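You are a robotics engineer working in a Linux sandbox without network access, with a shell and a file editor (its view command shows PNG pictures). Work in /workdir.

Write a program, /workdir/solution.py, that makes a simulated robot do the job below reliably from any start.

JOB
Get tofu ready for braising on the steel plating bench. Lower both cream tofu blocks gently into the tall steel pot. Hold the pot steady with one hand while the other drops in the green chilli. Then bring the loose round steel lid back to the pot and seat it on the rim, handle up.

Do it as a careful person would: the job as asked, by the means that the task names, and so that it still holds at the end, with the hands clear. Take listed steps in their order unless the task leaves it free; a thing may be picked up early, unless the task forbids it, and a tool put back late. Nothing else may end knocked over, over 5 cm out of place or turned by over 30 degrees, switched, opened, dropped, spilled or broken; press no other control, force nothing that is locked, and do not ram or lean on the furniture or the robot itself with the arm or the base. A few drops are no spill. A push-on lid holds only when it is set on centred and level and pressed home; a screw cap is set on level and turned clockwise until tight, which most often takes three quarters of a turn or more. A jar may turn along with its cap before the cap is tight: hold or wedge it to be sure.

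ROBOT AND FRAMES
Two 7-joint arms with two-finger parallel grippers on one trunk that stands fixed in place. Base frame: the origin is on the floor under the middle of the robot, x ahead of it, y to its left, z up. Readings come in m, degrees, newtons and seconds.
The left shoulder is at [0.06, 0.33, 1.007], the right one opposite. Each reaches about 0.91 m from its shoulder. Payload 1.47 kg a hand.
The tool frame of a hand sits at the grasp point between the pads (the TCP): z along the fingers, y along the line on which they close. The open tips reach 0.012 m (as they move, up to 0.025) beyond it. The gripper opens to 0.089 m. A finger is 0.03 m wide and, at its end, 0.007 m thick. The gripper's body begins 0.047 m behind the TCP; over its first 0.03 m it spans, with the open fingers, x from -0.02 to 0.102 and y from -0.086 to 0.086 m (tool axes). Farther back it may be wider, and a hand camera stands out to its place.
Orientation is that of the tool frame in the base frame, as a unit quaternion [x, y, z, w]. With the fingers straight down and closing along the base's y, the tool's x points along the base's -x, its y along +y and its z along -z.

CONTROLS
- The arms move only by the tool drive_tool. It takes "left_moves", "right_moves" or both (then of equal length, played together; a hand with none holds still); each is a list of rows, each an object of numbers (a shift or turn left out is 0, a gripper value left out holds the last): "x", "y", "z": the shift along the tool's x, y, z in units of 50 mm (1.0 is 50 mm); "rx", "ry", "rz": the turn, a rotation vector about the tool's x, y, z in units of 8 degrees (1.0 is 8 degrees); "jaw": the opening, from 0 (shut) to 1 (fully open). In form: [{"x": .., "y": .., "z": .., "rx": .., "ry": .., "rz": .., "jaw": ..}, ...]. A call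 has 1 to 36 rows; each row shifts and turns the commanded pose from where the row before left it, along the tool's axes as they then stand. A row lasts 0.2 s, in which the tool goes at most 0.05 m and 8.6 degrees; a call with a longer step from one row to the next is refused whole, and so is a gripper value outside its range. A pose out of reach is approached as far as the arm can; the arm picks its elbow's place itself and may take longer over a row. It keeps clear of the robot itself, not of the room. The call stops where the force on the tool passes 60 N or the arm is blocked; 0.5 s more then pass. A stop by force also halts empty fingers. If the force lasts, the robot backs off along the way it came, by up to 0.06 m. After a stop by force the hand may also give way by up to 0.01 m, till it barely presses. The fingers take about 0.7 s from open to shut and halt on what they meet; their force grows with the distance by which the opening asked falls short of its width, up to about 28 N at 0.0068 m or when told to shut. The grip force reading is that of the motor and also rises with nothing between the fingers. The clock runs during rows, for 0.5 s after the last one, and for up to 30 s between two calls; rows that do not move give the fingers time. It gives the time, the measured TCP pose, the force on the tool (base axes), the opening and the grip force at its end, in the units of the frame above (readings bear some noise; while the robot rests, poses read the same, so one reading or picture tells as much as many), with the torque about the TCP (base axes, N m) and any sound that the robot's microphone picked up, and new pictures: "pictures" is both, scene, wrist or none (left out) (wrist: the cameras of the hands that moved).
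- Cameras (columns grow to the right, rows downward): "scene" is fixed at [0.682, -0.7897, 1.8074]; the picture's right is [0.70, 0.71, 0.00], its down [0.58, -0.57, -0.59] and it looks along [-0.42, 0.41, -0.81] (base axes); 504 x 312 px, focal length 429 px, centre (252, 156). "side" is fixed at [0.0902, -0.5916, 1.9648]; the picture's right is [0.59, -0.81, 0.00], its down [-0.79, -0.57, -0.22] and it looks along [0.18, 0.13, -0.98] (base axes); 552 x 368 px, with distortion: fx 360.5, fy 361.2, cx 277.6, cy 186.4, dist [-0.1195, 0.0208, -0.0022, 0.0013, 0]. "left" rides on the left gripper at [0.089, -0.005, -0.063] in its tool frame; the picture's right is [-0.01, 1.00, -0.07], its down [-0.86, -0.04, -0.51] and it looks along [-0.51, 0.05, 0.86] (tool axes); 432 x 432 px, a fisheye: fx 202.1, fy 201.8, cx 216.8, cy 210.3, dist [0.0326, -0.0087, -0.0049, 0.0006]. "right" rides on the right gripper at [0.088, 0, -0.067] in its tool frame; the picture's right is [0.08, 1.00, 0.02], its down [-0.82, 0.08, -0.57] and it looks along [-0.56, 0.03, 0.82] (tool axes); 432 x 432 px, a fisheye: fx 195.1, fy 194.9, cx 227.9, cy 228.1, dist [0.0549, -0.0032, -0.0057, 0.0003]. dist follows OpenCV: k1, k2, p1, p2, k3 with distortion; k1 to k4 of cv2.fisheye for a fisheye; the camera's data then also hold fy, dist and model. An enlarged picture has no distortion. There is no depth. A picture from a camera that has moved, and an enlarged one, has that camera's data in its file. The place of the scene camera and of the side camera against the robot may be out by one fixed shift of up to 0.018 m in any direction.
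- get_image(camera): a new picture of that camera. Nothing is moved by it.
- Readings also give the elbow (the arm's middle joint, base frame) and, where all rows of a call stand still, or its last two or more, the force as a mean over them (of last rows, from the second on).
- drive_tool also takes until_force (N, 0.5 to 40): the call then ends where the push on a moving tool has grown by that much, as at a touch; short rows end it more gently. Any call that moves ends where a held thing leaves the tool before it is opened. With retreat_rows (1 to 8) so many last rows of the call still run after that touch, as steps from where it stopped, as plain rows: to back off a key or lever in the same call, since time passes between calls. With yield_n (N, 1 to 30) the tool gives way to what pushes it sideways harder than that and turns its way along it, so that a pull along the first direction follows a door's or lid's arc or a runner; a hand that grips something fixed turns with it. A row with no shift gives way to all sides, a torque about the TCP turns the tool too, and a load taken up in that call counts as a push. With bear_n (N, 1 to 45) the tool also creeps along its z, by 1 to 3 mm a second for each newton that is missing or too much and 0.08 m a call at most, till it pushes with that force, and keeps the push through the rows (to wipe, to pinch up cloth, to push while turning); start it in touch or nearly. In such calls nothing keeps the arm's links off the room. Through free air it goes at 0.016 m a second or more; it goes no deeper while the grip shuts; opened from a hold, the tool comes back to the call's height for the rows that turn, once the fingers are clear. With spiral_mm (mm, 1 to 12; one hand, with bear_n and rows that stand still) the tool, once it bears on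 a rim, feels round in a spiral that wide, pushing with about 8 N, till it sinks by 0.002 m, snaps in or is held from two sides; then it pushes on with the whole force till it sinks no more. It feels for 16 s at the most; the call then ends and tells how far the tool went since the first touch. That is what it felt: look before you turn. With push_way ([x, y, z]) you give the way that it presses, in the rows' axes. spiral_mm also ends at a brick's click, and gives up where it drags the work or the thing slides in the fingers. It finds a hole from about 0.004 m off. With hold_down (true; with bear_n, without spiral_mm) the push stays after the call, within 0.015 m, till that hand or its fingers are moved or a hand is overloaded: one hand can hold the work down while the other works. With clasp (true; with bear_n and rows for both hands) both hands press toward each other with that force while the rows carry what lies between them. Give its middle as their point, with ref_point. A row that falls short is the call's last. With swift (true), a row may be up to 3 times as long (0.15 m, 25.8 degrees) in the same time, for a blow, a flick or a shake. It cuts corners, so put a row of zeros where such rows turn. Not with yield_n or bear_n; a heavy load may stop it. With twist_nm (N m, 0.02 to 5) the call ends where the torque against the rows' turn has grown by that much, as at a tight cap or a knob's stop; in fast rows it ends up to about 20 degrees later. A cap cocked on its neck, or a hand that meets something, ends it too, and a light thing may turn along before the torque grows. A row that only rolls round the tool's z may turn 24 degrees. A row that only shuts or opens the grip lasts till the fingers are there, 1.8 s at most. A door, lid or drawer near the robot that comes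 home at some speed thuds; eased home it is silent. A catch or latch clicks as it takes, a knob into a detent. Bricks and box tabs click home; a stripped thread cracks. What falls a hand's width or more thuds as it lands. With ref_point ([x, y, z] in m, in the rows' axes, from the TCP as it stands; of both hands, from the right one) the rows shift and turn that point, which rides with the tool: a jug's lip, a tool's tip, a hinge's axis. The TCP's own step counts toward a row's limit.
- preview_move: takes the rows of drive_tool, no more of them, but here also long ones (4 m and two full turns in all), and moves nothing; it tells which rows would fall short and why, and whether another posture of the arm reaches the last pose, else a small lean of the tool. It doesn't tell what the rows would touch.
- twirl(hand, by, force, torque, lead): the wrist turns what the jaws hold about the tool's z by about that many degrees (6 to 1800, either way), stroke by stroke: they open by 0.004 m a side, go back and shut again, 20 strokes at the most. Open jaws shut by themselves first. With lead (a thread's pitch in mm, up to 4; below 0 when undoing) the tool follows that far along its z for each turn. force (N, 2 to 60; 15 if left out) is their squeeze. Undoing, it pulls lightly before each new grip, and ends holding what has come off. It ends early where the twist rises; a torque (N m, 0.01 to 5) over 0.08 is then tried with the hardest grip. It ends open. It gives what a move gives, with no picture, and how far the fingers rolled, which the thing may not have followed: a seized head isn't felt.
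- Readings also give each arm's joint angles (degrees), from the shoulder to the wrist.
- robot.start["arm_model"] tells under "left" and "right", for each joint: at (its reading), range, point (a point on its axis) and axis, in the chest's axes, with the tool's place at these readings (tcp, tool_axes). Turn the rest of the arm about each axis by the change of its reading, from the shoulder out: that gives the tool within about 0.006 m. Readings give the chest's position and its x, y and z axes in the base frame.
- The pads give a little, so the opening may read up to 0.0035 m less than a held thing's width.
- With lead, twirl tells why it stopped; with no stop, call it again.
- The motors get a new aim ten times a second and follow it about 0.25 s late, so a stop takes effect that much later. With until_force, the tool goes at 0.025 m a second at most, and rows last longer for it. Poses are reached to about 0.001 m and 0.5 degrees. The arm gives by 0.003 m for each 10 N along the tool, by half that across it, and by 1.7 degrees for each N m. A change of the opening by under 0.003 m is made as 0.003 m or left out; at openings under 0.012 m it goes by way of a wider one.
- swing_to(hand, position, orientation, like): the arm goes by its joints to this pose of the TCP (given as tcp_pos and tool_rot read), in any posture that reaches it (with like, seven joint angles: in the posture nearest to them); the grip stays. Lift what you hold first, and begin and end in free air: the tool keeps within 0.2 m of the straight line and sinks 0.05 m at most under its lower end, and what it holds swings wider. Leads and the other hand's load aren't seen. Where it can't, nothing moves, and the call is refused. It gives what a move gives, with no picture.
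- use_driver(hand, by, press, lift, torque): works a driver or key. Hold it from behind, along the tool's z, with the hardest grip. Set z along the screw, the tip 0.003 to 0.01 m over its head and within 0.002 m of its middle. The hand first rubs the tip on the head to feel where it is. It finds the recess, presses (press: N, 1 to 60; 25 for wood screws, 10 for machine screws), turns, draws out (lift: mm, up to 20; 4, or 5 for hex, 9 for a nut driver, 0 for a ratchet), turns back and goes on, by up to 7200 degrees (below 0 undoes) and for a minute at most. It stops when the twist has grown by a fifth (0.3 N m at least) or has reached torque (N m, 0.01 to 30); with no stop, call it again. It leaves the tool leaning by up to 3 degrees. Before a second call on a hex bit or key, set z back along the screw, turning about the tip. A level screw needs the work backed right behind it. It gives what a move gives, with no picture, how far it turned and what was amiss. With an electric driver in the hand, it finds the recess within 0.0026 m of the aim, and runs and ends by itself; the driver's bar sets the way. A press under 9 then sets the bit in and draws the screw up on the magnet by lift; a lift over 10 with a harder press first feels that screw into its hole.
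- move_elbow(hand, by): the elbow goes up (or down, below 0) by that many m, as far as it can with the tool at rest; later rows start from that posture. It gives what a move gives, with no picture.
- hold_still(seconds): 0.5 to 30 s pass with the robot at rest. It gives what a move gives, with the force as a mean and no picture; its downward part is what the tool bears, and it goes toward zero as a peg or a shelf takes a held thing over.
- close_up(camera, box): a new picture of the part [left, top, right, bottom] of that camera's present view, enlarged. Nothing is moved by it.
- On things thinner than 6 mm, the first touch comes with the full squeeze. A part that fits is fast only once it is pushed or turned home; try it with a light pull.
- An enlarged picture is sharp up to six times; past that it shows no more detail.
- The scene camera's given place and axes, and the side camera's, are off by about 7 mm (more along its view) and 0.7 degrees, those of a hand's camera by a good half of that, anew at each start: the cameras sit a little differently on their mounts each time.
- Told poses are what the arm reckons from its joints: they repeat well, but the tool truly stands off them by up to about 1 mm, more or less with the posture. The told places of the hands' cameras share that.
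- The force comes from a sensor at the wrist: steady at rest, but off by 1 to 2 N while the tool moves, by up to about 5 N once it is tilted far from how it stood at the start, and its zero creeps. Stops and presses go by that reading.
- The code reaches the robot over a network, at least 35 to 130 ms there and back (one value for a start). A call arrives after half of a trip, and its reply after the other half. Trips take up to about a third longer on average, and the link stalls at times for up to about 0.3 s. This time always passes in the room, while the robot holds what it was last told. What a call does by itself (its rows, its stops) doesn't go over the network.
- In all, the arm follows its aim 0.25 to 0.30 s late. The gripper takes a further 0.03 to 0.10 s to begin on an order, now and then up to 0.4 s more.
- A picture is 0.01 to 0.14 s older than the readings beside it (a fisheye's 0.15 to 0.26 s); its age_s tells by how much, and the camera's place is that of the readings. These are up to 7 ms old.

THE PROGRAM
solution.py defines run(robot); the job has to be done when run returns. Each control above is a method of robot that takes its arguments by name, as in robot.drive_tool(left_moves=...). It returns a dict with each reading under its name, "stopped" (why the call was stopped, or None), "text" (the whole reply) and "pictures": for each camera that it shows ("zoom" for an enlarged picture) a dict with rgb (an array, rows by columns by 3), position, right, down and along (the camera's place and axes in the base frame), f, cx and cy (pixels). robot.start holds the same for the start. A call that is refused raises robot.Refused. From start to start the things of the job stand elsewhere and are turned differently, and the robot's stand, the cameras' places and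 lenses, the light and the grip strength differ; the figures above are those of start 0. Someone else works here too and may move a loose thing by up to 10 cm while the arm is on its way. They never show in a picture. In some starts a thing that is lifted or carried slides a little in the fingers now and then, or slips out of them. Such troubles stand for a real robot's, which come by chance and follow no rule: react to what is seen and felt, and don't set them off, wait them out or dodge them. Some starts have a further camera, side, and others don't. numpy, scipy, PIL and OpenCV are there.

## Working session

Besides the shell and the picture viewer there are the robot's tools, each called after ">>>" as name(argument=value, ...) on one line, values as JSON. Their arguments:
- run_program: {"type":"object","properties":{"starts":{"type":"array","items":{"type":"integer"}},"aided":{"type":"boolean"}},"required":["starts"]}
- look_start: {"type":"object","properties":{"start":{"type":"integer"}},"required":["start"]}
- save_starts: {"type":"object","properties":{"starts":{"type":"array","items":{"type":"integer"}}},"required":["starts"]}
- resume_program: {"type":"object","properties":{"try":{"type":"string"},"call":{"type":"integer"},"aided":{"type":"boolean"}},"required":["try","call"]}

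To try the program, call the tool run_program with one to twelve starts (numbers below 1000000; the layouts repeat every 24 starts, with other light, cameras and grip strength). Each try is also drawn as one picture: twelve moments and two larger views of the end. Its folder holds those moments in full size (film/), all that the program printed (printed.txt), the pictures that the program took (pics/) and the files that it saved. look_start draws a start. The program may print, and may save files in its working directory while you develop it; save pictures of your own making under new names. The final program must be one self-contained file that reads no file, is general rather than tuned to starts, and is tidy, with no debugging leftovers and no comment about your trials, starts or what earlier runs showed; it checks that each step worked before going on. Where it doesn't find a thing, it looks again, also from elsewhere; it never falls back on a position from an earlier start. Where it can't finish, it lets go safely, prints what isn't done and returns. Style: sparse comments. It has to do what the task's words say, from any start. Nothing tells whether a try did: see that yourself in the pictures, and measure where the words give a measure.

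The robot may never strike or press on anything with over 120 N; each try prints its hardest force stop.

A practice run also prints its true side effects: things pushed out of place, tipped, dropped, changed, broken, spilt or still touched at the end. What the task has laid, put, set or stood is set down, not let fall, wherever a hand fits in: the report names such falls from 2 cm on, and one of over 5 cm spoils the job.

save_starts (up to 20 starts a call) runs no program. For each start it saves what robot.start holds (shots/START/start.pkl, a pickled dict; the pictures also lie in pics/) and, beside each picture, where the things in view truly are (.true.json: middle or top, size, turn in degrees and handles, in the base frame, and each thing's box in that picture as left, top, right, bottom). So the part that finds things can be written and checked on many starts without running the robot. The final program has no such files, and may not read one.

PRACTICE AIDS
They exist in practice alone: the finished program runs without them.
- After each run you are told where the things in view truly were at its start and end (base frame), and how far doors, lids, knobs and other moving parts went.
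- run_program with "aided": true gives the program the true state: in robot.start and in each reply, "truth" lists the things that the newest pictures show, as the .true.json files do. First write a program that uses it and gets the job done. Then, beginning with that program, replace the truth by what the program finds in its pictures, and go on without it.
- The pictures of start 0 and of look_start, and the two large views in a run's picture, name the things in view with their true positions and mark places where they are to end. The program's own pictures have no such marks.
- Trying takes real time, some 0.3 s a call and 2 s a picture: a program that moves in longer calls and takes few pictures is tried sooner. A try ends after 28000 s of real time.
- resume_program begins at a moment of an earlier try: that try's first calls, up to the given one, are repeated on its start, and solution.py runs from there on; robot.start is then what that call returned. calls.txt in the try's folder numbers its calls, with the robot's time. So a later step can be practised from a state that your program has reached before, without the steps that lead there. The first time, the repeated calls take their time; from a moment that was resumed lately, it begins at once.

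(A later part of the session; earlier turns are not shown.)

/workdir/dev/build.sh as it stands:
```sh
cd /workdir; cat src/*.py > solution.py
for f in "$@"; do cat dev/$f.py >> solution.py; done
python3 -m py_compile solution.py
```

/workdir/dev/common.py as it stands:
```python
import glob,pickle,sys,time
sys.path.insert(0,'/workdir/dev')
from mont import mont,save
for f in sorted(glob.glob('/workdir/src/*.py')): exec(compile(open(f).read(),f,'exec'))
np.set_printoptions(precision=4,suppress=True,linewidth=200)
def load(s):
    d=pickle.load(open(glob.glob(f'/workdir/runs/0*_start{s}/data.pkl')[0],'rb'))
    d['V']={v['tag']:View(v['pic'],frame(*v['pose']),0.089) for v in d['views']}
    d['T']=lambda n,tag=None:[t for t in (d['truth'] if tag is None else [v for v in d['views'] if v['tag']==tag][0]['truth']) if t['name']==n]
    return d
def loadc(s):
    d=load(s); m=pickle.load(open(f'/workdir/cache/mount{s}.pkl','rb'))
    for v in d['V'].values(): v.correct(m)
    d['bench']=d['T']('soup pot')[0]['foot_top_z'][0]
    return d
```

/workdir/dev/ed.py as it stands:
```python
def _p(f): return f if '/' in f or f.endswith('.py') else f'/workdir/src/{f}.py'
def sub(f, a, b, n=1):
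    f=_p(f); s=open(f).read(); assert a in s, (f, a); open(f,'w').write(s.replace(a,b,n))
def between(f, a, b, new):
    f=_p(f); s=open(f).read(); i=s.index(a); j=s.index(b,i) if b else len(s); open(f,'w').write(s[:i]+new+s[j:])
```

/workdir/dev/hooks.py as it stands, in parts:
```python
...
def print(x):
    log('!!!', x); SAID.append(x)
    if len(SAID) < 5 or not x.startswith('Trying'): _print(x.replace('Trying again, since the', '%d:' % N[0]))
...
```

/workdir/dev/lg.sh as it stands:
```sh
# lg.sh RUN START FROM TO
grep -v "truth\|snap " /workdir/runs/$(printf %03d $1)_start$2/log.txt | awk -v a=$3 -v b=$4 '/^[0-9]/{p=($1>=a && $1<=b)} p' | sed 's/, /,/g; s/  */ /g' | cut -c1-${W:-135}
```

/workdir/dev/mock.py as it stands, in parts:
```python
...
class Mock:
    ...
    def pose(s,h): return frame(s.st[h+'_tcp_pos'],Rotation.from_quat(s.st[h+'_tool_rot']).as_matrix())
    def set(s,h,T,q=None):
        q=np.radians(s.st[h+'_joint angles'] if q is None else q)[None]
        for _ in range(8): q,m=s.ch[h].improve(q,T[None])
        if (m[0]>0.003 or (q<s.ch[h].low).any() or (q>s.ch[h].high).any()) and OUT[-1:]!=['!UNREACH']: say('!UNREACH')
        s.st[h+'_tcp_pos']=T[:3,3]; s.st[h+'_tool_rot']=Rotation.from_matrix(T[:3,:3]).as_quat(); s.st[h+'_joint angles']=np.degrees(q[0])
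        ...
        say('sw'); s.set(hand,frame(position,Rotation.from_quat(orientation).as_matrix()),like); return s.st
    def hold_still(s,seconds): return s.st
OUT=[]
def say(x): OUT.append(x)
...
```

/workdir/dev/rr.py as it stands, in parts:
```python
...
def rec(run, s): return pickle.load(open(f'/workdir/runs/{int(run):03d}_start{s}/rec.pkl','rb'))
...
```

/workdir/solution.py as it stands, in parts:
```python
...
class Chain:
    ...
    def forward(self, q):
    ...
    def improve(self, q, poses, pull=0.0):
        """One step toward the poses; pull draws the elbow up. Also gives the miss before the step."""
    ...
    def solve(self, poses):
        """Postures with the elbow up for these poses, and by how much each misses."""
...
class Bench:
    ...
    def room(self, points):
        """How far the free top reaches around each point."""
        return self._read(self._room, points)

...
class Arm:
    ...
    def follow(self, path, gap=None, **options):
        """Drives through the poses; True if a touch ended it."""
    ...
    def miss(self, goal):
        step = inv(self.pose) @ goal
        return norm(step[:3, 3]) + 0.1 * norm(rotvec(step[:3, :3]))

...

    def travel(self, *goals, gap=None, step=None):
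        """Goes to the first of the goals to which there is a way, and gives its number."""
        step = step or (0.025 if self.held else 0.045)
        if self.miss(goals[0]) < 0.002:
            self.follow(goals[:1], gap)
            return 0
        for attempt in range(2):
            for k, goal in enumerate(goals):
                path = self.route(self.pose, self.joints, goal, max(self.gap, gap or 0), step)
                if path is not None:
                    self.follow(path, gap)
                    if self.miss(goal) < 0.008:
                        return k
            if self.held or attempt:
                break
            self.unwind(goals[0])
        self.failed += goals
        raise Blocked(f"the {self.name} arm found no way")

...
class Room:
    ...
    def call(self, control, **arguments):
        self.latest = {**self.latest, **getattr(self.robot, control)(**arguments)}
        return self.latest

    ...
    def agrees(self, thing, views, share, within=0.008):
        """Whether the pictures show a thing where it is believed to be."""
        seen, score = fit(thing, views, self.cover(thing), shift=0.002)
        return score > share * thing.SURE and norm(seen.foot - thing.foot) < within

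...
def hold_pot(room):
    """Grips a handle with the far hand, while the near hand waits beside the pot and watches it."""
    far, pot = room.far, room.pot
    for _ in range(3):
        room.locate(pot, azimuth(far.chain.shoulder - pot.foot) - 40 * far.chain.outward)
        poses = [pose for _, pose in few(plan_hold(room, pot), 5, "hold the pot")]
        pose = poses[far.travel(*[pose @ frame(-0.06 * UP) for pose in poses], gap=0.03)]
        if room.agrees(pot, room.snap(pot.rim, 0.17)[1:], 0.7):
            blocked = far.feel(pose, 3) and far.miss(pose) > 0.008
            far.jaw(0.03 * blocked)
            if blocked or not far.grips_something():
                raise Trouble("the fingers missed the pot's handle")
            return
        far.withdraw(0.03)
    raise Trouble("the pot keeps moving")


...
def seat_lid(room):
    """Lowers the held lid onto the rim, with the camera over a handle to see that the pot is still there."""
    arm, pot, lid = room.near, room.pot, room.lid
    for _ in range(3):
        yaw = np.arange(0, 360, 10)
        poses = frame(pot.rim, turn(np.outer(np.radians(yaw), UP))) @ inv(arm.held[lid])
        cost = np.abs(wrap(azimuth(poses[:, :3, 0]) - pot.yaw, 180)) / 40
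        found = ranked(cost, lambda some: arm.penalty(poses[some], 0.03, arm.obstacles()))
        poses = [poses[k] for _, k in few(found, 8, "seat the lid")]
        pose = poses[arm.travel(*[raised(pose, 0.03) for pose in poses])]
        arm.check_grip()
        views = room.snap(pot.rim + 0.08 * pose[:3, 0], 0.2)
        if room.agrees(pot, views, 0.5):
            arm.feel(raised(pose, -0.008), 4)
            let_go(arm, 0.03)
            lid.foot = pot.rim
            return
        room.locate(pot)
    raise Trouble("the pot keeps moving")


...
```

```bash
cd /workdir/dev; cat > e_.py <<'E'
from ed import *
sub('50_arm','''    def travel(self, *goals''','''    def raise_elbow(self):
        """The plans count on a high elbow, but the arm lets it sink on its way."""
        postures = np.vstack([self.chain.solve(self.pose[None])[0], self.joints])
        planned, now = self.chain.forward(postures)[1][:, 3, 2]
        if planned - now > 0.03:
            with contextlib.suppress(self.room.robot.Refused):
                self.room.call("move_elbow", hand=self.name, by=float(planned - now))

    def travel(self, *goals''')
sub('50_arm','''                    self.follow(path, gap)
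                    if self.miss(goal) < 0.008:
''','''                    self.follow(path, gap)
                    if self is self.room.near:
                        self.raise_elbow()
                    if self.miss(goal) < 0.008:
''')
sub('78_lid','''    for _ in range(3):
        yaw = np.arange(0, 360, 10)
''','''    for share in (0.5, 0.38, 0.25):
        yaw = np.arange(0, 360, 10)
''')
sub('78_lid','room.agrees(pot, views, 0.5)','room.agrees(pot, views, share)')
sub('/workdir/dev/mock.py','''    def hold_still(s,seconds)''','''    def move_elbow(s,hand,by):
        T=s.pose(hand); q=np.radians(s.st[hand+'_joint angles'])[None]; c=s.ch[hand]; say('e')
        for i in range(30):
            p=c.improve(q,T[None],0.3)[0]
            for _ in range(3): p=c.improve(p,T[None])[0]
            if (p<c.low+.05).any() or (p>c.high-.05).any(): break
            q=p
        s.set(hand,T,np.degrees(q[0])); return s.st
    def hold_still(s,seconds)''')
E
python3 e_.py; cd ..; bash dev/build.sh; cp solution.py bak/v120.py; bash dev/build.sh hooks
```

```text
(no output)
```

>>> run_program(starts=[264,265,266,268,269,270,272,273,275,276,277,283], aided=true)

```text
start 264: the program ran to its end; ended at 616 s after 328 calls; force stops 0; side effects: none; picture: runs/120_start264/film.png
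truly, at the start (base frame, m): tofu block middle [0.524, -0.366, 0.834]; soup pot middle [0.385, -0.459, 0.909], turned 83.0 degrees; tofu block middle [0.623, -0.277, 0.834]; chilli middle [0.562, -0.183, 0.829], turned -128.0 degrees; pot lid middle [0.065, -0.669, 0.839], turned -112.0 degrees
truly, at the end (base frame, m): tofu block middle [0.398, -0.424, 0.859]; soup pot middle [0.388, -0.457, 0.909], turned 85.0 degrees; tofu block middle [0.378, -0.49, 0.859]; chilli middle [0.364, -0.454, 0.833], turned 75.0 degrees; pot lid middle [0.389, -0.455, 1.019], turned -90.0 degrees
truly, parts that move: induction plate heat dial turns from 210 (shut) to 0 (open) degrees: 210 at the start, 210 to 210 on the way, 210 at the end; microwave time dial turns from 0 (shut) to 330 (open) degrees: 0 at the start, 0 to 0 on the way, 0 at the end

start 265: the program ran to its end; ended at 1773 s after 1010 calls; force stops 1, the hardest at 67 N; side effects: tongs tipped; tongs was pushed out of place; tongs was dropped, not set down; picture: runs/120_start265/film.png
truly, at the start (base frame, m): tofu block middle [0.534, -0.345, 0.827]; soup pot middle [0.403, -0.518, 0.902], turned 144.0 degrees; tofu block middle [0.629, -0.252, 0.827]; chilli middle [0.536, -0.165, 0.822], turned -124.0 degrees; pot lid middle [0.159, -0.637, 0.832], turned 115.0 degrees
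truly, at the end (base frame, m): tofu block middle [0.434, -0.5, 0.852]; soup pot middle [0.403, -0.518, 0.902], turned 145.0 degrees; tofu block middle [0.503, -0.257, 0.831]; chilli middle [0.536, -0.165, 0.822], turned -124.0 degrees; pot lid middle [0.159, -0.637, 0.832], turned 115.0 degrees; tongs middle [0.429, -0.362, 0.849], turned -155.0 degrees
truly, parts that move: induction plate heat dial turns from 210 (shut) to 0 (open) degrees: 210 at the start, 210 to 210 on the way, 210 at the end; rice cooker lid latch turns from 0 (shut) to 20 (open) degrees: -0 at the start, -0 to -0 on the way, -0 at the end; rice cooker lid turns from 0 (shut) to 88 (open) degrees: -0 at the start, -0 to -0 on the way, -0 at the end; fan switch turns from 0 (shut) to 34 (open) degrees: -0 at the start, -0 to -0 on the way, -0 at the end; rice cook key slides from 0 (shut) to 4 (open) mm: -0 at the start, -0 to -0 on the way, -0 at the end; microwave time dial turns from 0 (shut) to 330 (open) degrees: 0 at the start, 0 to 0 on the way, 0 at the end
514: right arm found no way.
516: right hand lost what it held.
598: right hand is empty.
621: fingers missed the tongs' hinge.
Stopped, since every try went wrong. Not done: both tofu blocks into the pot; the chilli into the held pot; the lid onto the pot.

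start 266: the program ran to its end; ended at 427 s after 227 calls; force stops 0; side effects: none; picture: runs/120_start266/film.png
truly, at the start (base frame, m): tofu block middle [0.541, -0.309, 0.84]; soup pot middle [0.427, -0.439, 0.915], turned -35.0 degrees; tofu block middle [0.634, -0.218, 0.84]; chilli middle [0.583, -0.355, 0.835], turned -139.0 degrees; pot lid middle [0.077, -0.688, 0.846], turned -39.0 degrees
truly, at the end (base frame, m): tofu block middle [0.406, -0.464, 0.866]; soup pot middle [0.427, -0.439, 0.915], turned -35.0 degrees; tofu block middle [0.455, -0.424, 0.866]; chilli middle [0.411, -0.434, 0.86], turned -32.0 degrees; pot lid middle [0.427, -0.438, 1.026], turned 140.0 degrees
truly, parts that move: induction plate heat dial turns from 210 (shut) to 0 (open) degrees: 210 at the start, 210 to 210 on the way, 210 at the end; rice cooker lid latch turns from 0 (shut) to 20 (open) degrees: -0 at the start, -0 to -0 on the way, -0 at the end

start 268: the program ran to its end; ended at 708 s after 383 calls; force stops 0; side effects: none; picture: runs/120_start268/film.png
truly, at the start (base frame, m): tofu block middle [0.57, -0.334, 0.831]; soup pot middle [0.427, -0.388, 0.906], turned -39.0 degrees; tofu block middle [0.657, -0.239, 0.832]; chilli middle [0.671, -0.092, 0.826], turned -168.0 degrees; pot lid middle [0.208, -0.606, 0.836], turned -66.0 degrees
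truly, at the end (base frame, m): tofu block middle [0.445, -0.451, 0.856]; soup pot middle [0.414, -0.467, 0.906], turned -39.0 degrees; tofu block middle [0.386, -0.484, 0.856]; chilli middle [0.412, -0.464, 0.831], turned 130.0 degrees; pot lid middle [0.414, -0.467, 1.016], turned -40.0 degrees
truly, parts that move: induction plate heat dial turns from 210 (shut) to 0 (open) degrees: 210 at the start, 210 to 210 on the way, 210 at the end; microwave time dial turns from 0 (shut) to 330 (open) degrees: 0 at the start, 0 to 0 on the way, 0 at the end
Trying again, since stopped in row 11 (left hand): the arm was blocked (arm near the other arm); the commanded pose is now the measured one.

start 269: the program ran to its end; ended at 530 s after 272 calls; force stops 0; side effects: none; picture: runs/120_start269/film.png
truly, at the start (base frame, m): tofu block middle [0.546, -0.352, 0.826]; soup pot middle [0.402, -0.486, 0.901], turned -34.0 degrees; tofu block middle [0.642, -0.262, 0.826]; chilli middle [0.44, -0.276, 0.821], turned 25.0 degrees; pot lid middle [0.114, -0.615, 0.831], turned 137.0 degrees
truly, at the end (base frame, m): tofu block middle [0.429, -0.472, 0.851]; soup pot middle [0.399, -0.49, 0.901], turned -35.0 degrees; tofu block middle [0.371, -0.507, 0.851]; chilli middle [0.398, -0.492, 0.825], turned -65.0 degrees; pot lid middle [0.398, -0.49, 1.011], turned -40.0 degrees
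truly, parts that move: induction plate heat dial turns from 210 (shut) to 0 (open) degrees: 210 at the start, 210 to 210 on the way, 210 at the end; fan switch turns from 0 (shut) to 34 (open) degrees: -0 at the start, -0 to -0 on the way, -0 at the end; microwave time dial turns from 0 (shut) to 330 (open) degrees: 0 at the start, 0 to 0 on the way, 0 at the end

start 270: the program ran to its end; ended at 434 s after 247 calls; force stops 0; side effects: none; picture: runs/120_start270/film.png
truly, at the start (base frame, m): tofu block middle [0.576, -0.309, 0.83]; soup pot middle [0.415, -0.459, 0.905], turned 151.0 degrees; tofu block middle [0.667, -0.217, 0.83]; chilli middle [0.747, -0.196, 0.825], turned -11.0 degrees; pot lid middle [0.114, -0.646, 0.835], turned -147.0 degrees
truly, at the end (base frame, m): tofu block middle [0.387, -0.476, 0.855]; soup pot middle [0.415, -0.459, 0.905], turned 151.0 degrees; tofu block middle [0.446, -0.444, 0.855]; chilli middle [0.419, -0.455, 0.896], turned 18.0 degrees; pot lid middle [0.417, -0.46, 1.015], turned 151.0 degrees
truly, parts that move: induction plate heat dial turns from 210 (shut) to 0 (open) degrees: 210 at the start, 210 to 210 on the way, 210 at the end; microwave time dial turns from 0 (shut) to 330 (open) degrees: 0 at the start, 0 to 0 on the way, 0 at the end; rice cooker lid latch turns from 0 (shut) to 20 (open) degrees: -0 at the start, -0 to -0 on the way, -0 at the end

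start 272: the program ran to its end; ended at 617 s after 332 calls; force stops 0; side effects: none; picture: runs/120_start272/film.png
truly, at the start (base frame, m): tofu block middle [0.547, -0.304, 0.835]; soup pot middle [0.452, -0.454, 0.91], turned 123.0 degrees; tofu block middle [0.632, -0.207, 0.836]; chilli middle [0.573, -0.16, 0.83], turned 24.0 degrees; pot lid middle [0.146, -0.641, 0.84], turned -106.0 degrees
truly, at the end (base frame, m): tofu block middle [0.479, -0.438, 0.86]; soup pot middle [0.452, -0.455, 0.91], turned 122.0 degrees; tofu block middle [0.422, -0.471, 0.86]; chilli middle [0.463, -0.46, 0.896], turned 105.0 degrees; pot lid middle [0.454, -0.453, 1.02], turned 120.0 degrees
truly, parts that move: induction plate heat dial turns from 210 (shut) to 0 (open) degrees: 210 at the start, 210 to 210 on the way, 210 at the end; microwave time dial turns from 0 (shut) to 330 (open) degrees: 0 at the start, 0 to 0 on the way, 0 at the end

start 273: the program ran to its end; ended at 862 s after 461 calls; force stops 0; side effects: none; picture: runs/120_start273/film.png
truly, at the start (base frame, m): tofu block middle [0.519, -0.336, 0.827]; soup pot middle [0.409, -0.483, 0.902], turned 29.0 degrees; tofu block middle [0.611, -0.24, 0.827]; chilli middle [0.524, -0.222, 0.822], turned -56.0 degrees; pot lid middle [0.102, -0.614, 0.832], turned 131.0 degrees
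truly, at the end (base frame, m): tofu block middle [0.519, -0.336, 0.827]; soup pot middle [0.337, -0.492, 0.902], turned 29.0 degrees; tofu block middle [0.611, -0.24, 0.827]; chilli middle [0.524, -0.222, 0.822], turned -56.0 degrees; pot lid middle [0.102, -0.614, 0.832], turned 131.0 degrees
truly, parts that move: induction plate heat dial turns from 210 (shut) to 0 (open) degrees: 210 at the start, 210 to 210 on the way, 210 at the end
110: fingers met something above the tofu block.
126: fingers met something above the tofu block.
142: fingers met something above the tofu block.
158: fingers met something above the tofu block.
Stopped, since every try went wrong. Not done: both tofu blocks into the pot; the chilli into the held pot; the lid onto the pot.

start 275: the program ran to its end; ended at 470 s after 254 calls; force stops 0; side effects: none; picture: runs/120_start275/film.png
truly, at the start (base frame, m): tofu block middle [0.403, 0.486, 0.832]; soup pot middle [0.568, 0.412, 0.907], turned 22.0 degrees; tofu block middle [0.32, 0.586, 0.832]; chilli middle [0.216, 0.6, 0.827], turned -34.0 degrees; pot lid middle [0.72, -0.048, 0.837], turned -79.0 degrees
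truly, at the end (base frame, m): tofu block middle [0.587, 0.442, 0.857]; soup pot middle [0.569, 0.412, 0.907], turned 22.0 degrees; tofu block middle [0.552, 0.383, 0.857]; chilli middle [0.566, 0.421, 0.829], turned 149.0 degrees; pot lid middle [0.571, 0.412, 1.017], turned 20.0 degrees
truly, parts that move: induction plate heat dial turns from 210 (shut) to 0 (open) degrees: 210 at the start, 210 to 210 on the way, 210 at the end; microwave time dial turns from 0 (shut) to 330 (open) degrees: 0 at the start, 0 to 0 on the way, 0 at the end; rice cooker lid latch turns from 0 (shut) to 20 (open) degrees: -0 at the start, -0 to -0 on the way, -0 at the end

start 276: the program ran to its end; ended at 778 s after 402 calls; force stops 0; side effects: none; picture: runs/120_start276/film.png
truly, at the start (base frame, m): tofu block middle [0.508, -0.411, 0.844]; soup pot middle [0.401, -0.507, 0.919], turned -47.0 degrees; tofu block middle [0.612, -0.323, 0.845]; chilli middle [0.673, -0.225, 0.839], turned -160.0 degrees; pot lid middle [0.1, -0.675, 0.849], turned -179.0 degrees
truly, at the end (base frame, m): tofu block middle [0.428, -0.492, 0.869]; soup pot middle [0.399, -0.509, 0.919], turned -46.0 degrees; tofu block middle [0.371, -0.527, 0.869]; chilli middle [0.398, -0.514, 0.843], turned -46.0 degrees; pot lid middle [0.401, -0.508, 1.029], turned -50.0 degrees
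truly, parts that move: induction plate heat dial turns from 210 (shut) to 0 (open) degrees: 210 at the start, 210 to 210 on the way, 210 at the end; microwave time dial turns from 0 (shut) to 330 (open) degrees: 0 at the start, 0 to 0 on the way, 0 at the end
Trying again, since stopped in row 13 (left hand): the arm was blocked (arm near the other arm); the commanded pose is now the measured one.

start 277: the program ran to its end; ended at 540 s after 281 calls; force stops 0; side effects: none; picture: runs/120_start277/film.png
truly, at the start (base frame, m): tofu block middle [0.549, -0.29, 0.831]; soup pot middle [0.422, -0.47, 0.906], turned -57.0 degrees; tofu block middle [0.632, -0.193, 0.832]; chilli middle [0.596, -0.1, 0.826], turned 159.0 degrees; pot lid middle [0.188, -0.627, 0.836], turned -142.0 degrees
truly, at the end (base frame, m): tofu block middle [0.451, -0.452, 0.856]; soup pot middle [0.422, -0.47, 0.906], turned -57.0 degrees; tofu block middle [0.395, -0.487, 0.856]; chilli middle [0.421, -0.477, 0.896], turned -130.0 degrees; pot lid middle [0.422, -0.469, 1.016], turned 120.0 degrees
truly, parts that move: induction plate heat dial turns from 210 (shut) to 0 (open) degrees: 210 at the start, 210 to 210 on the way, 210 at the end; microwave time dial turns from 0 (shut) to 330 (open) degrees: 0 at the start, 0 to 0 on the way, 0 at the end

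start 283: the program ran to its end; ended at 534 s after 275 calls; force stops 0; side effects: none; picture: runs/120_start283/film.png
truly, at the start (base frame, m): tofu block middle [0.5, -0.433, 0.83]; soup pot middle [0.415, -0.613, 0.905], turned 104.0 degrees; tofu block middle [0.597, -0.347, 0.831]; chilli middle [0.292, -0.469, 0.825], turned 42.0 degrees; pot lid middle [0.081, -0.67, 0.835], turned -156.0 degrees
truly, at the end (base frame, m): tofu block middle [0.449, -0.606, 0.855]; soup pot middle [0.415, -0.613, 0.905], turned 104.0 degrees; tofu block middle [0.38, -0.618, 0.856]; chilli middle [0.397, -0.595, 0.86], turned -17.0 degrees; pot lid middle [0.416, -0.613, 1.015], turned -80.0 degrees
truly, parts that move: induction plate heat dial turns from 210 (shut) to 0 (open) degrees: 210 at the start, 210 to 210 on the way, 210 at the end; rice cooker lid latch turns from 0 (shut) to 20 (open) degrees: -0 at the start, -0 to -0 on the way, -0 at the end; rice cooker lid turns from 0 (shut) to 88 (open) degrees: -0 at the start, -0 to -0 on the way, -0 at the end; microwave start button slides from 0 (shut) to 2 (open) mm: -0 at the start, -0 to -0 on the way, -0 at the end; microwave time dial turns from 0 (shut) to 330 (open) degrees: 0 at the start, 0 to 0 on the way, 0 at the end
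```

```bash
cd /workdir; W=170 bash dev/lg.sh 120 273 0 127 | sed 's/ q\[[^]]*\]//; s/take_stock\///; s/advance\///' | grep -v "seek/inspect\|sweep/swing" | cut -c1-125; grep truth runs/120_start273/log.txt | grep -o "'pot', [^]]*]" | uniq -c
```

```text
1 15s park/swing l[0.3304,0.3305,1.2466] F[0.2,0.0,0.0] g88.7/0.0 
 mount [ 2.23 -2.8 4.21 -0. -0.26 -0.25]
 find tongs [ 0.8386 -0.2598 0.806 ] y194 =1.57 | [ 0.8251 -0.1229 0.806 ] y49 =0.55
 find tofu block [ 0.519 -0.3361 0.806 ] y134 h30 =0.90 | [ 0.6122 -0.2394 0.806 ] y136 h30 =0.85 | [ 0.388 -0.752 0.806] y43
 find tofu block [ 0.5192 -0.3355 0.806 ] y134 h30 =1.31
 find tofu block [ 0.519 -0.3361 0.806 ] y134 h30 =0.90 | [ 0.6122 -0.2394 0.806 ] y136 h30 =0.85 | [ 0.388 -0.752 0.806] y43
 find tofu block [ 0.6121 -0.2404 0.806 ] y137 h30 =1.27
 find chilli [ 0.5252 -0.2223 0.806 ] y303 =1.57 | [ 0.2357 -0.9948 0.806 ] y222 =0.87 | [ 0.3612 -0.8418 0.806 ] y221 =0.87
 find chilli [ 0.5246 -0.2217 0.806 ] y304 =1.91
 find lid [ 0.1013 -0.6171 0.806 ] y130 =0.53 | [0.7344 0.0545 0.806 ] y7 =0.44 | [ 0.1721 -0.9261 0.806 ] y135 =0.40
 find lid [ 0.1015 -0.6158 0.806 ] y131 =0.88
38 99s locate/inspect/look/travel r[0.4519,-0.4306,1.1607] F[0.0,-0.1,0.0] g88.7/0.1 
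 find pot [ 0.3375 -0.4914 0.806 ] y30 =0.59 | [ 0.5046 -0.3992 0.806 ] y29 =0.24
42 103s locate/inspect/look/unwind/swing r[0.3857,-0.444,1.1661] F[0.0,0.3,-0.2] g88.7/0.1 
43 104s locate/inspect/look/travel r[0.3858,-0.4422,1.1607] F[0.0,0.1,-0.2] g88.7/0.1 
 find pot [ 0.3343 -0.4944 0.806 ] y29 =0.66 | [ 0.4487 -0.5966 0.806 ] y81 =0.22
 fit lid [ 0.1013 -0.6164 0.806 ] y-43 =0.43 d [-0.2 -0.6 0. ] s1.000
 fit tofu block [ 0.5187 -0.3374 0.806 ] y-47 h30 =0.90 d [-0.5 -1.9 0. ] s1.000
 fit tofu block [ 0.5188 -0.3367 0.806 ] y-46 h30 =0.86 d [-0.5 -1.2 0. ] s1.000
 fit tofu block [ 0.6122 -0.2394 0.806 ] y-44 h30 =0.85 d [0.2 1. 0. ] s1.000
 fit chilli [ 0.5251 -0.2221 0.806 ] y-57 =1.54 d [ 0.4 -0.4 0. ] s1.000
 fit lid [ 0.1014 -0.617 0.806 ] y-50 =0.51 d [-0.1 -1.2 0. ] s1.000
 fit pot [ 0.3328 -0.4858 0.806 ] y30 =0.06 d [-1.5 8.6 0. ] s1.000
 mount [ 1.05 -1.23 10.86 0.06 -0.22 -0.31]
 find tongs [ 0.8392 -0.2593 0.7986] y194 =1.62 | [ 0.6122 -0.2881 0.7986] y1 =0.80
 find tofu block [ 0.5174 -0.3369 0.7986] y133 h30 =0.94 | [ 0.6135 -0.2389 0.7986] y136 h30 =0.92 | [-0.1098 -0.9558 0.7986]
 find tofu block [ 0.5213 -0.3358 0.7986] y134 h30 =1.27
 find tofu block [ 0.5174 -0.3369 0.7986] y133 h30 =0.94 | [ 0.6135 -0.2389 0.7986] y136 h30 =0.92 | [-0.1098 -0.9558 0.7986]
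 find tofu block [ 0.6123 -0.2416 0.7986] y137 h30 =1.28
 find chilli [ 0.5261 -0.2219 0.7986] y303 =1.61 | [ 0.3676 -0.8407 0.7986] y41 =0.86 | [-0.0868 -1.0423 0.7986] y9 =0.85
 find chilli [ 0.526 -0.2215 0.7986] y304 =1.92
 find lid [ 0.099 -0.6181 0.7986] y131 =0.55 | [0.7444 0.0574 0.7986] y1 =0.49 | [ 0.7264 -0.0214 0.7986] y-4 =0.38
 find lid [ 0.1 -0.6154 0.7986] y130 =0.87
83 189s locate/inspect/look/travel r[0.3716,-0.4365,1.1536] F[-0.2,0.1,-0.2] g88.7/0.0 
84 190s locate/inspect/look/travel/raise_elbow r[0.3713,-0.4369,1.1535] F[0.0,-0.2,0.1] g88.7/0.1 
 find pot [ 0.3371 -0.4916 0.7986] y30 =0.65 | [ 0.4471 -0.5943 0.7986] y80 =0.20
 fit lid [ 0.099 -0.6183 0.7986] y-50 =0.53 d [-1. -2.9 0. ] s1.000
 fit tofu block [ 0.517 -0.3372 0.7986] y-46 h30 =0.92 d [-4.3 -1.4 0. ] s1.000
 fit tofu block [ 0.5174 -0.337 0.7986] y-46 h30 =0.94 d [-3.9 -1.2 0. ] s1.000
 fit tofu block [ 0.6134 -0.2389 0.7986] y-44 h30 =0.92 d [1.2 2.7 0. ] s1.000
 fit chilli [ 0.526 -0.2218 0.7986] y-57 =1.61 d [ 0. -0.3 0. ] s1.000
 fit lid [ 0.0989 -0.6181 0.7986] y-49 =0.54 d [-1.1 -2.7 0. ] s1.000
 fit pot [ 0.3358 -0.4938 0.7986] y30 =0.63 d [-1.3 -2.2 0. ] s1.000
 fit pot [ 0.3387 -0.4985 0.7986] y29 =0.68 d [ 1.6 -7. 0. ] s1.000
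 fit pot [ 0.3344 -0.4948 0.7986] y29 =0.69 d [-2.7 -3.3 0. ] s1.000
 fit pot [ 0.3365 -0.494 0.7986] y29 =0.61 d [-0.7 -2.4 0. ] s1.000
 mount [ 0.53 -2.7 7.76 0.04 -0.22 -0.3 ]
88 202s measure/touch_bench/travel r[0.4149,-0.3066,0.8734] F[0.5,0.4,0.3] g20.5/0.1 
89 203s measure/touch_bench/move r[0.4153,-0.3068,0.8386] F[0.1,0.3,-0.1] g20.5/0.0 
90 204s measure/touch_bench/feel/move r[0.4157,-0.3066,0.8372] F[-0.4,0.4,0.5] g20.5/0.0 TOUCH
91 205s measure/touch_bench/feel/move r[0.4158,-0.3066,0.8372] F[0.0,0.2,0.3] g20.5/0.2 TOUCH
92 206s measure/touch_bench/feel/move r[0.4158,-0.3065,0.8372] F[0.1,0.3,0.1] g20.5/0.0 TOUCH
93 207s measure/touch_bench/feel/move r[0.4157,-0.3065,0.8373] F[0.2,0.1,0.1] g20.5/0.1 TOUCH
94 208s measure/touch_bench/feel/move r[0.4155,-0.3064,0.8372] F[0.2,0.1,0.1] g20.5/0.0 TOUCH
95 209s measure/touch_bench/move r[0.4153,-0.3065,0.8733] F[0.0,0.3,-0.2] g20.5/0.1 
 fit pot [ 0.3371 -0.4933 0.7986] y29 =0.78 d [ 0. -1.8 -0. ] s1.025
 fit lid [ 0.102 -0.6152 0.7986] y-50 =0.87 d [ 2. 0.2 -0. ] s1.010
 fit lid [ 0.1016 -0.6147 0.7986] y-50 =0.86 d [ 1.6 0.7 -0. ] s1.000
 fit chilli [ 0.5241 -0.222 0.7986] y-56 =1.93 d [-1.9 -0.5 -0. ] s0.989
 fit chilli [ 0.5242 -0.222 0.7986] y-56 =1.92 d [-1.8 -0.5 -0. ] s1.000
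 fit tongs [ 0.8352 -0.2598 0.7986] y194 =1.62 d [-4. -0.5 -0. ] s1.003
 fit tongs [ 0.8348 -0.2599 0.7986] y194 =1.62 d [-4.5 -0.7 -0. ] s1.000
 fit tofu block [ 0.5188 -0.3357 0.7986] y-45 h30 =1.27 d [-2.4 0.1 -0. ] s1.025
 fit tofu block [ 0.5198 -0.3359 0.7986] y-46 h30 =1.26 d [-1.5 -0.1 -0. ] s1.000
 fit tofu block [ 0.6117 -0.2395 0.7986] y-43 h30 =1.27 d [-0.6 2.1 -0. ] s1.026
96 213s locate/inspect/look/travel r[0.4512,-0.3349,1.0332] F[0.0,0.3,-0.5] g20.5/0.0 
 find tofu block [ 0.6136 -0.239 0.7986] y137 h30 =1.24 | [ 0.5199 -0.3359 0.7986] y133 h30 =1.22
 fit chilli [ 0.5253 -0.2207 0.7986] y-57 =1.71 d [1.2 1.3 0. ] s1.000
 fit tongs [ 0.8387 -0.26 0.7986] y194 =1.65 d [ 3.9 -0.1 0. ] s1.000
 fit tofu block [ 0.6128 -0.2387 0.7986] y-44 h30 =0.97 d [1.1 0.8 0. ] s1.026
 find tongs [ 0.8361 -0.2589 0.7986] y194 =1.52
 skewer [-0.0242 1. 0.27 0.272 ]
100 222s rearrange/pick/travel r[0.5105,-0.3252,0.8887] F[-0.2,0.3,0.0] g61.7/0.0 
101 224s rearrange/pick/travel/raise_elbow r[0.5103,-0.3244,0.889] F[-0.2,0.4,-0.3] g61.7/0.2 
 fit tofu block [ 0.5212 -0.3359 0.7986] y-46 h30 =0.88 d [1.3 0. 0. ] s1.000
 fit tongs [ 0.8475 -0.2605 0.7986] y194 =1.69 d [11.4 -1.6 0. ] s1.000
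 fit tofu block [ 0.6161 -0.2394 0.7986] y-43 h30 =0.91 d [4.4 0.1 0. ] s1.026
105 226s rearrange/pick/move r[0.5105,-0.3252,0.8638] F[-0.2,0.3,-0.7] g61.7/0.0 
106 229s rearrange/pick/feel/move r[0.5099,-0.3261,0.8369] F[0.0,0.1,0.5] g61.7/0.0 TOUCH
107 230s rearrange/pick/feel/move r[0.5099,-0.3259,0.8369] F[-0.5,0.7,0.9] g61.7/0.0 TOUCH
108 231s rearrange/pick/feel/move r[0.5099,-0.326,0.8369] F[-0.6,0.6,1.4] g61.7/0.0 TOUCH
109 232s rearrange/pick/feel/move r[0.51,-0.3259,0.8369] F[-1.1,0.3,1.2] g61.7/0.1 TOUCH
110 233s rearrange/pick/feel/move r[0.5102,-0.326,0.8369] F[-0.8,0.6,1.3] g61.7/0.1 TOUCH
!!! Trying again,since the fingers met something above the tofu block.
111 234s recovering/clear_hands/let_go/jaw r[0.5102,-0.326,0.8369] F[-0.2,0.4,0.1] g65.7/0.1 
112 237s recovering/clear_hands/let_go/move r[0.5085,-0.3258,1.0291] F[0.0,0.2,-0.4] g65.7/0.1 
113 239s locate/inspect/look/travel r[0.4725,-0.2864,1.0326] F[0.1,0.2,-0.2] g65.7/0.0 
 find tofu block [ 0.6135 -0.2391 0.7986] y137 h30 =1.28 | [ 0.5195 -0.3367 0.7986] y134 h30 =1.22
 fit chilli [ 0.525 -0.2193 0.7986] y-58 =1.70 d [0.9 2.7 0. ] s1.000
 fit tongs [ 0.8435 -0.259 0.7986] y194 =1.74 d [ 7.4 -0.1 0. ] s1.000
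 fit tofu block [ 0.6131 -0.2387 0.7986] y-44 h30 =0.99 d [1.4 0.8 0. ] s1.026
 find tongs [ 0.8427 -0.2584 0.7986] y194 =1.62 | [ 0.8519 -0.2052 0.7986] y85 =0.95
 skewer [-0.0289 1. 0.27 0.272 ]
117 253s rearrange/pick/travel r[0.5143,-0.3315,0.889] F[-0.2,0.2,-0.2] g61.7/0.0 
 fit tofu block [ 0.5253 -0.3385 0.7986] y-46 h30 =0.60 d [ 5.8 -1.7 0. ] s1.000
 fit tongs [ 0.8404 -0.2585 0.7986] y196 =0.97 d [-2.4 -0.1 0. ] s1.000
 fit tofu block [ 0.6249 -0.2406 0.7986] y-44 h30 =0.98 d [13.2 -1.1 0. ] s1.026
121 255s rearrange/pick/move r[0.5153,-0.332,0.864] F[0.1,0.6,-0.5] g61.7/0.0 
122 258s rearrange/pick/feel/move r[0.515,-0.3326,0.8367] F[-0.3,0.1,0.9] g61.7/0.3 TOUCH
123 259s rearrange/pick/feel/move r[0.5153,-0.3321,0.8367] F[-0.3,0.4,0.7] g61.7/0.2 TOUCH
124 260s rearrange/pick/feel/move r[0.5155,-0.3321,0.8366] F[-0.5,0.2,0.7] g61.7/0.1 TOUCH
125 261s rearrange/pick/feel/move r[0.5156,-0.3319,0.8366] F[-0.2,0.2,0.7] g61.7/0.0 TOUCH
126 262s rearrange/pick/feel/move r[0.5157,-0.3317,0.8365] F[-0.2,0.4,0.5] g61.7/0.1 TOUCH
!!! Trying again,since the fingers met something above the tofu block.
127 263s recovering/clear_hands/let_go/jaw r[0.5155,-0.3329,0.8365] F[0.2,0.1,-0.4] g65.7/0.1 
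      5 'pot', [0.409, -0.483, 0.902]
     64 'pot', [0.337, -0.492, 0.902]
```

```bash
cd /workdir; grep -n "def calibrate" -B32 -A32 src/20_view.py | cut -d- -f2- | cut -c1-170; grep -n "def correct" -A8 src/20_view.py
```

```text
        """For a level grid of points: the edges' way (two layers), their strength, the tints, and what is seen."""
        pixels = self.project(grid).astype(np.float32)
        J = self.sample(self.tensor, pixels) / np.float32(self.grain)
        a, b = np.gradient(pixels, axis=(0, 1))

        def form(u, v):
            return (J[..., 0] * u[..., 0] * v[..., 0] + J[..., 2] * u[..., 1] * v[..., 1]
                    + J[..., 1] * (u[..., 0] * v[..., 1] + u[..., 1] * v[..., 0]))

        xx, xy, yy = form(a, a), form(a, b), form(b, b)
        total = J[..., 0] + J[..., 2]
        strength = total / (total + 2)
        k = strength / (xx + yy + 1e-9)
        sharp = np.minimum(np.sqrt(np.abs(a[..., 0] * b[..., 1] - a[..., 1] * b[..., 0])), 1.2)
        layers = np.dstack([k * (yy - xx), -2 * k * xy, total / (total + 8), self.sample(self.tints, pixels)])
        return layers, self.sees(grid, pot, pixels) * sharp**2

    def _clear_part(self, gap, load):
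        """1 where the picture shows the room rather than the hand, its load or the lens's border."""
        h, w = self.rgb.shape[:2]
        clear = np.zeros((h, w), np.float32)
        clear[2:-2, 2:-2] = 1
        if self.model == "fisheye":
            v, u = np.mgrid[:h, :w]
            clear[np.hypot(u - self.c[0], v - self.c[1]) > 0.46 * w] = 0
        if self.tool is not None:
            parts = [np.stack(choices(*np.linspace(low - 0.005, high + 0.005, 5).T), -1) for low, high in hand_boxes(gap)[:7]]
            for part in parts + ([] if load is None else [load]):
                cv2.fillConvexPoly(clear, cv2.convexHull(self.project(carried(self.tool, part)).astype(np.int32)), 0)
        return clear


131:def calibrate(views):
    """The error of a hand camera's mount, from features that several views share."""
    sift = cv2.SIFT_create(contrastThreshold=0.012)
    found = []
    for view in views:
        grey = cv2.cvtColor(view.rgb, cv2.COLOR_RGB2GRAY)
        keys, marks = sift.detectAndCompute(grey, (view.clear * 255).astype(np.uint8))
        if len(keys) > 10:
            pixels = np.array([k.pt for k in keys]) - 0.25
            found.append((view, view.bearings(pixels) @ view.told[1].T @ view.tool[:3, :3], marks))
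    pairs = []
    for (a, rays_a, marks_a), (b, rays_b, marks_b) in itertools.combinations(found, 2):
        matches = cv2.BFMatcher().knnMatch(marks_a, marks_b, k=2)
        good = [(m.queryIdx, m.trainIdx) for m, n in matches if m.distance < 0.78 * n.distance]
        if good and norm(a.told[0] - b.told[0]) > 0.05:
            i, j = np.array(good).T
            pairs.append((a, b, rays_a[i], rays_b[j]))

    def misses(mount):
        Q = turn(mount[3:])
        out = []
        for a, b, rays_a, rays_b in pairs:
            A, B = a.tool[:3, :3], b.tool[:3, :3]
            u, v = rays_a @ (A @ Q).T, rays_b @ (B @ Q).T
            base = unit(b.told[0] - a.told[0] + (B - A) @ mount[:3])
            across = np.cross(u, base)
            out.append((across * v).sum(1) / np.hypot(norm(across), norm(np.cross(v, base))))
        return np.concatenate(out)

    mount = np.zeros(6)
    if not pairs:
        return mount
    prior = np.array([0.004] * 3 + [0.008] * 3)
41:    def correct(self, mount):
42-        """Applies the error of the camera's mount: a shift and a turn in tool axes."""
43-        if self.tool is not None:
44-            R = self.tool[:3, :3]
45-            self.position = self.told[0] + R @ mount[:3]
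46-            self.axes = turn(R @ mount[3:]) @ self.told[1]
47-        return self
48-
49-    def project(self, points):
```

```bash
cd /workdir/dev; cat > t_h.py <<'E'
from rr import *
import re
for d in sorted(glob.glob('/workdir/runs/*_start*/rec.pkl')):
    if int(d.split('/')[-2][:3]) not in (89,90,103,115,117,118,120): continue
    r=pickle.load(open(d,'rb')); S=r['snaps']
    if not S: continue
    k=max(i for i,s in enumerate(S) if s['where'].startswith('take_stock'))
    if k+1>=len(S): continue
    tr=[t for s in S for t in s['truth'] or [] if t['name']=='soup pot'][0]; h=tr['centre'][2]-tr['size'][2]/2
    print(d.split('/')[-2][-3:],'vis %5.1f felt %5.1f'%(1000*(S[k]['height']-h),1000*(S[k+1]['height']-h)),'mz %5.1f -> %5.1f'%(1000*S[k]['mount'][2],1000*S[k+1]['mount'][2]),tr['size'][2],[round(v['scale'],2) for n,v in S[k+1]['things'] if v['scale']!=1])
E
python3 t_h.py | sed 's/np.float64//g'
```

```text
147 vis  -1.9 felt   0.5 mz   5.6 ->   5.6 0.18 [(0.96)]
152 vis  -1.9 felt   0.7 mz   2.2 ->   2.1 0.18 [(0.92)]
157 vis  -3.0 felt   0.0 mz   1.3 ->   1.2 0.18 [(0.95)]
160 vis   3.7 felt   1.5 mz   2.9 ->   6.8 0.18 [(0.96), (1.03)]
162 vis  -2.7 felt   1.1 mz  -0.7 ->  -1.5 0.18 [(0.94)]
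151 vis  -2.2 felt  -0.2 mz   3.0 ->   2.1 0.18 [(0.96)]
155 vis  -2.2 felt  -0.4 mz   4.1 ->   4.0 0.18 [(0.95)]
156 vis  -0.9 felt   0.7 mz   1.6 ->  -0.0 0.18 [(0.93)]
161 vis  -2.7 felt  -0.1 mz   2.9 ->   2.1 0.18 [(0.97)]
163 vis  -2.8 felt   0.3 mz  10.6 ->  10.0 0.18 [(0.95)]
166 vis  -2.6 felt  -0.2 mz   7.0 ->   6.2 0.18 [(0.96)]
167 vis  -2.7 felt  -0.8 mz   1.5 ->  -0.0 0.18 [(0.97)]
168 vis  -5.1 felt   0.0 mz  -0.6 ->  -1.4 0.18 [(0.95)]
169 vis  -2.2 felt   0.4 mz  -3.3 ->  -3.4 0.18 [(0.95)]
171 vis  -2.4 felt   0.5 mz   3.4 ->   3.1 0.18 [(0.94)]
180 vis   2.3 felt   0.2 mz   4.6 ->   5.6 0.18 [(0.97)]
185 vis  -3.8 felt   0.1 mz   4.9 ->   4.9 0.18 [(0.94)]
187 vis  -1.2 felt   0.6 mz   4.3 ->   4.1 0.18 [(0.95), (0.97)]
190 vis  -0.8 felt  -0.2 mz  -9.1 ->  -9.0 0.18 [(0.96)]
191 vis  -5.7 felt  -1.3 mz  10.1 ->   7.9 0.18 [(0.95)]
192 vis  -2.4 felt  -0.1 mz  11.0 ->   7.6 0.18 [(0.97)]
193 vis   1.2 felt   0.4 mz   1.7 ->   2.5 0.18 [(0.96)]
195 vis   0.0 felt   0.2 mz  -1.5 ->   0.1 0.18 [(0.96)]
200 vis  -2.2 felt   0.0 mz  10.7 ->  10.6 0.18 [(0.95)]
204 vis   0.7 felt   0.5 mz   3.2 ->   4.7 0.18 [(0.95)]
210 vis  -0.0 felt   0.5 mz  -3.1 ->  -2.8 0.18 [(0.91)]
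215 vis   0.2 felt   0.2 mz  -7.8 ->  -7.3 0.18 [(0.94)]
217 vis  -1.4 felt   0.5 mz   4.8 ->   4.6 0.18 [(0.95)]
218 vis   2.0 felt   0.8 mz   6.3 ->   7.3 0.18 [(0.96)]
220 vis  -1.7 felt   0.4 mz   1.9 ->   1.2 0.18 [(0.95)]
221 vis   0.6 felt   0.5 mz   3.6 ->   4.6 0.18 [(0.93)]
222 vis   0.9 felt   0.3 mz  -5.2 ->  -4.9 0.18 [(0.97)]
225 vis  -3.1 felt   0.4 mz  -4.5 ->  -4.0 0.18 [(0.95)]
226 vis  -1.4 felt  -0.7 mz   2.7 ->   4.3 0.18 []
229 vis  -2.4 felt   0.7 mz   6.0 ->   5.9 0.18 [(0.96)]
230 vis   0.7 felt   0.4 mz  -4.0 ->  -4.0 0.18 [(0.96), (1.03)]
232 vis  -3.4 felt   0.5 mz  -2.2 ->  -3.2 0.18 [(0.95)]
237 vis  -1.1 felt  -0.2 mz   7.9 ->   8.3 0.18 [(0.95)]
238 vis  -5.0 felt  -0.1 mz  -0.2 ->   0.8 0.18 [(0.95)]
226 vis  -1.8 felt  -0.6 mz   3.2 ->   5.0 0.18 [(0.94)]
238 vis  -8.7 felt   0.0 mz   3.3 ->   3.1 0.18 [(0.94)]
243 vis  -1.8 felt   0.6 mz  -0.9 ->  -0.7 0.18 [(0.95)]
247 vis  -3.4 felt  -0.3 mz   4.8 ->   3.7 0.18 [(0.94)]
250 vis  -2.4 felt   0.2 mz   0.6 ->   0.5 0.18 [(0.97)]
251 vis   1.2 felt   0.8 mz   5.7 ->   7.5 0.18 [(0.97)]
255 vis  -0.9 felt   0.6 mz  10.3 ->  10.6 0.18 [(0.92)]
257 vis  -2.1 felt  -0.3 mz   1.6 ->   0.8 0.18 [(0.94)]
259 vis  -0.1 felt   0.7 mz   3.8 ->   3.7 0.18 [(0.94)]
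260 vis   2.8 felt   1.1 mz  -1.9 ->   0.5 0.18 [(0.96)]
264 vis  -1.2 felt  -0.1 mz   4.2 ->   4.5 0.18 []
265 vis  -5.4 felt   0.2 mz   2.5 ->   1.0 0.18 [(0.94)]
266 vis   6.9 felt   0.7 mz  -5.4 ->   0.6 0.18 [(0.92)]
268 vis  -2.8 felt   0.4 mz  -2.2 ->  -3.1 0.18 [(0.93)]
269 vis  -0.6 felt   0.0 mz  -9.9 -> -10.1 0.18 [(0.92)]
270 vis  -5.4 felt   0.5 mz  -7.6 ->  -7.7 0.18 [(0.91)]
272 vis  -4.5 felt   0.9 mz   4.8 ->   4.3 0.18 [(0.9)]
273 vis -13.4 felt -13.4 mz  10.9 ->   7.8 0.18 [(1.03), (1.03)]
275 vis   2.6 felt  -0.1 mz  -3.9 ->   0.2 0.18 [(0.96)]
276 vis  -1.4 felt   0.9 mz   7.4 ->   8.3 0.18 [(0.93)]
277 vis  -4.0 felt   0.1 mz  -3.3 ->  -4.0 0.18 [(0.97)]
283 vis   0.4 felt   0.2 mz   2.8 ->   1.7 0.18 [(0.93)]
```

```bash
cd /workdir; sed -n 160,170p src/20_view.py; grep -n "^def fit" -A32 src/40_find.py | cut -d- -f2- | cut -c1-160
```

```text
    mount = np.zeros(6)
    if not pairs:
        return mount
    prior = np.array([0.004] * 3 + [0.008] * 3)
    for scale in (0.012, 0.005, 0.002):
        keep = np.abs(misses(mount)) < 4 * scale
        mount = optimize.least_squares(lambda m: np.r_[misses(m)[keep] / scale, m / prior], mount,
                                       loss="cauchy", x_scale=prior).x
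    return mount

82:def fit(thing, views, pot=None, shift=0.003, rise=0.0, grow=0.0):
    """The thing moved to where it suits the pictures best, and how well it does."""
    rng = np.random.default_rng(0)
    pose, spread = np.r_[thing.foot, thing.yaw, thing.scale], np.array([shift, shift, rise, thing.TURN_STEP / 2, grow])
    for power in np.linspace(1.0, 0.7, 8):
        poses = pose + spread * rng.standard_normal((60, 5))
        poses[0] = pose
        best = poses[np.argsort(-likeness(thing, poses, views, pot, power))[:10]]
        spread = 0.3 * spread + 0.7 * np.sqrt(((best - pose)**2).mean(0))
        pose = best.mean(0)
    return replace(thing, foot=pose[:3], yaw=pose[3], scale=pose[4]), likeness(thing, pose[None], views, pot)[0]


def find(thing, views, centre, half, pot=None, count=3, rise=0.0):
    """Fitted candidates with their scores, the best first, one for each place."""
    step = 0.002 if half < 0.2 else 0.004 if isinstance(thing, Tongs) else 0.003
    found = [fit(guess, views, pot, rise=rise) for kind in thing.kinds()
             for guess in search(kind, views, centre, half, pot, count, step)]
    kept = []
    for candidate, score in sorted(found, key=lambda pair: -pair[1]):
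        if all(norm(candidate.foot - other.foot) > 0.028 for other, _ in kept):
            kept.append((candidate, score))
    return kept


def pot_guesses(views):
    """Where the pot may stand, from pictures whose cameras are only roughly known."""
    guesses = []
    for view in views:
        for z in np.arange(0.74, 0.91, 0.04):
            for thing in search(Pot(), [view], np.array([0.35, 0, z]), 0.8, count=1, step=0.005):
                guesses.append(fit(thing, [view], rise=0.015, shift=0.005))
    feet = np.array([pot.foot for pot, _ in guesses])
```

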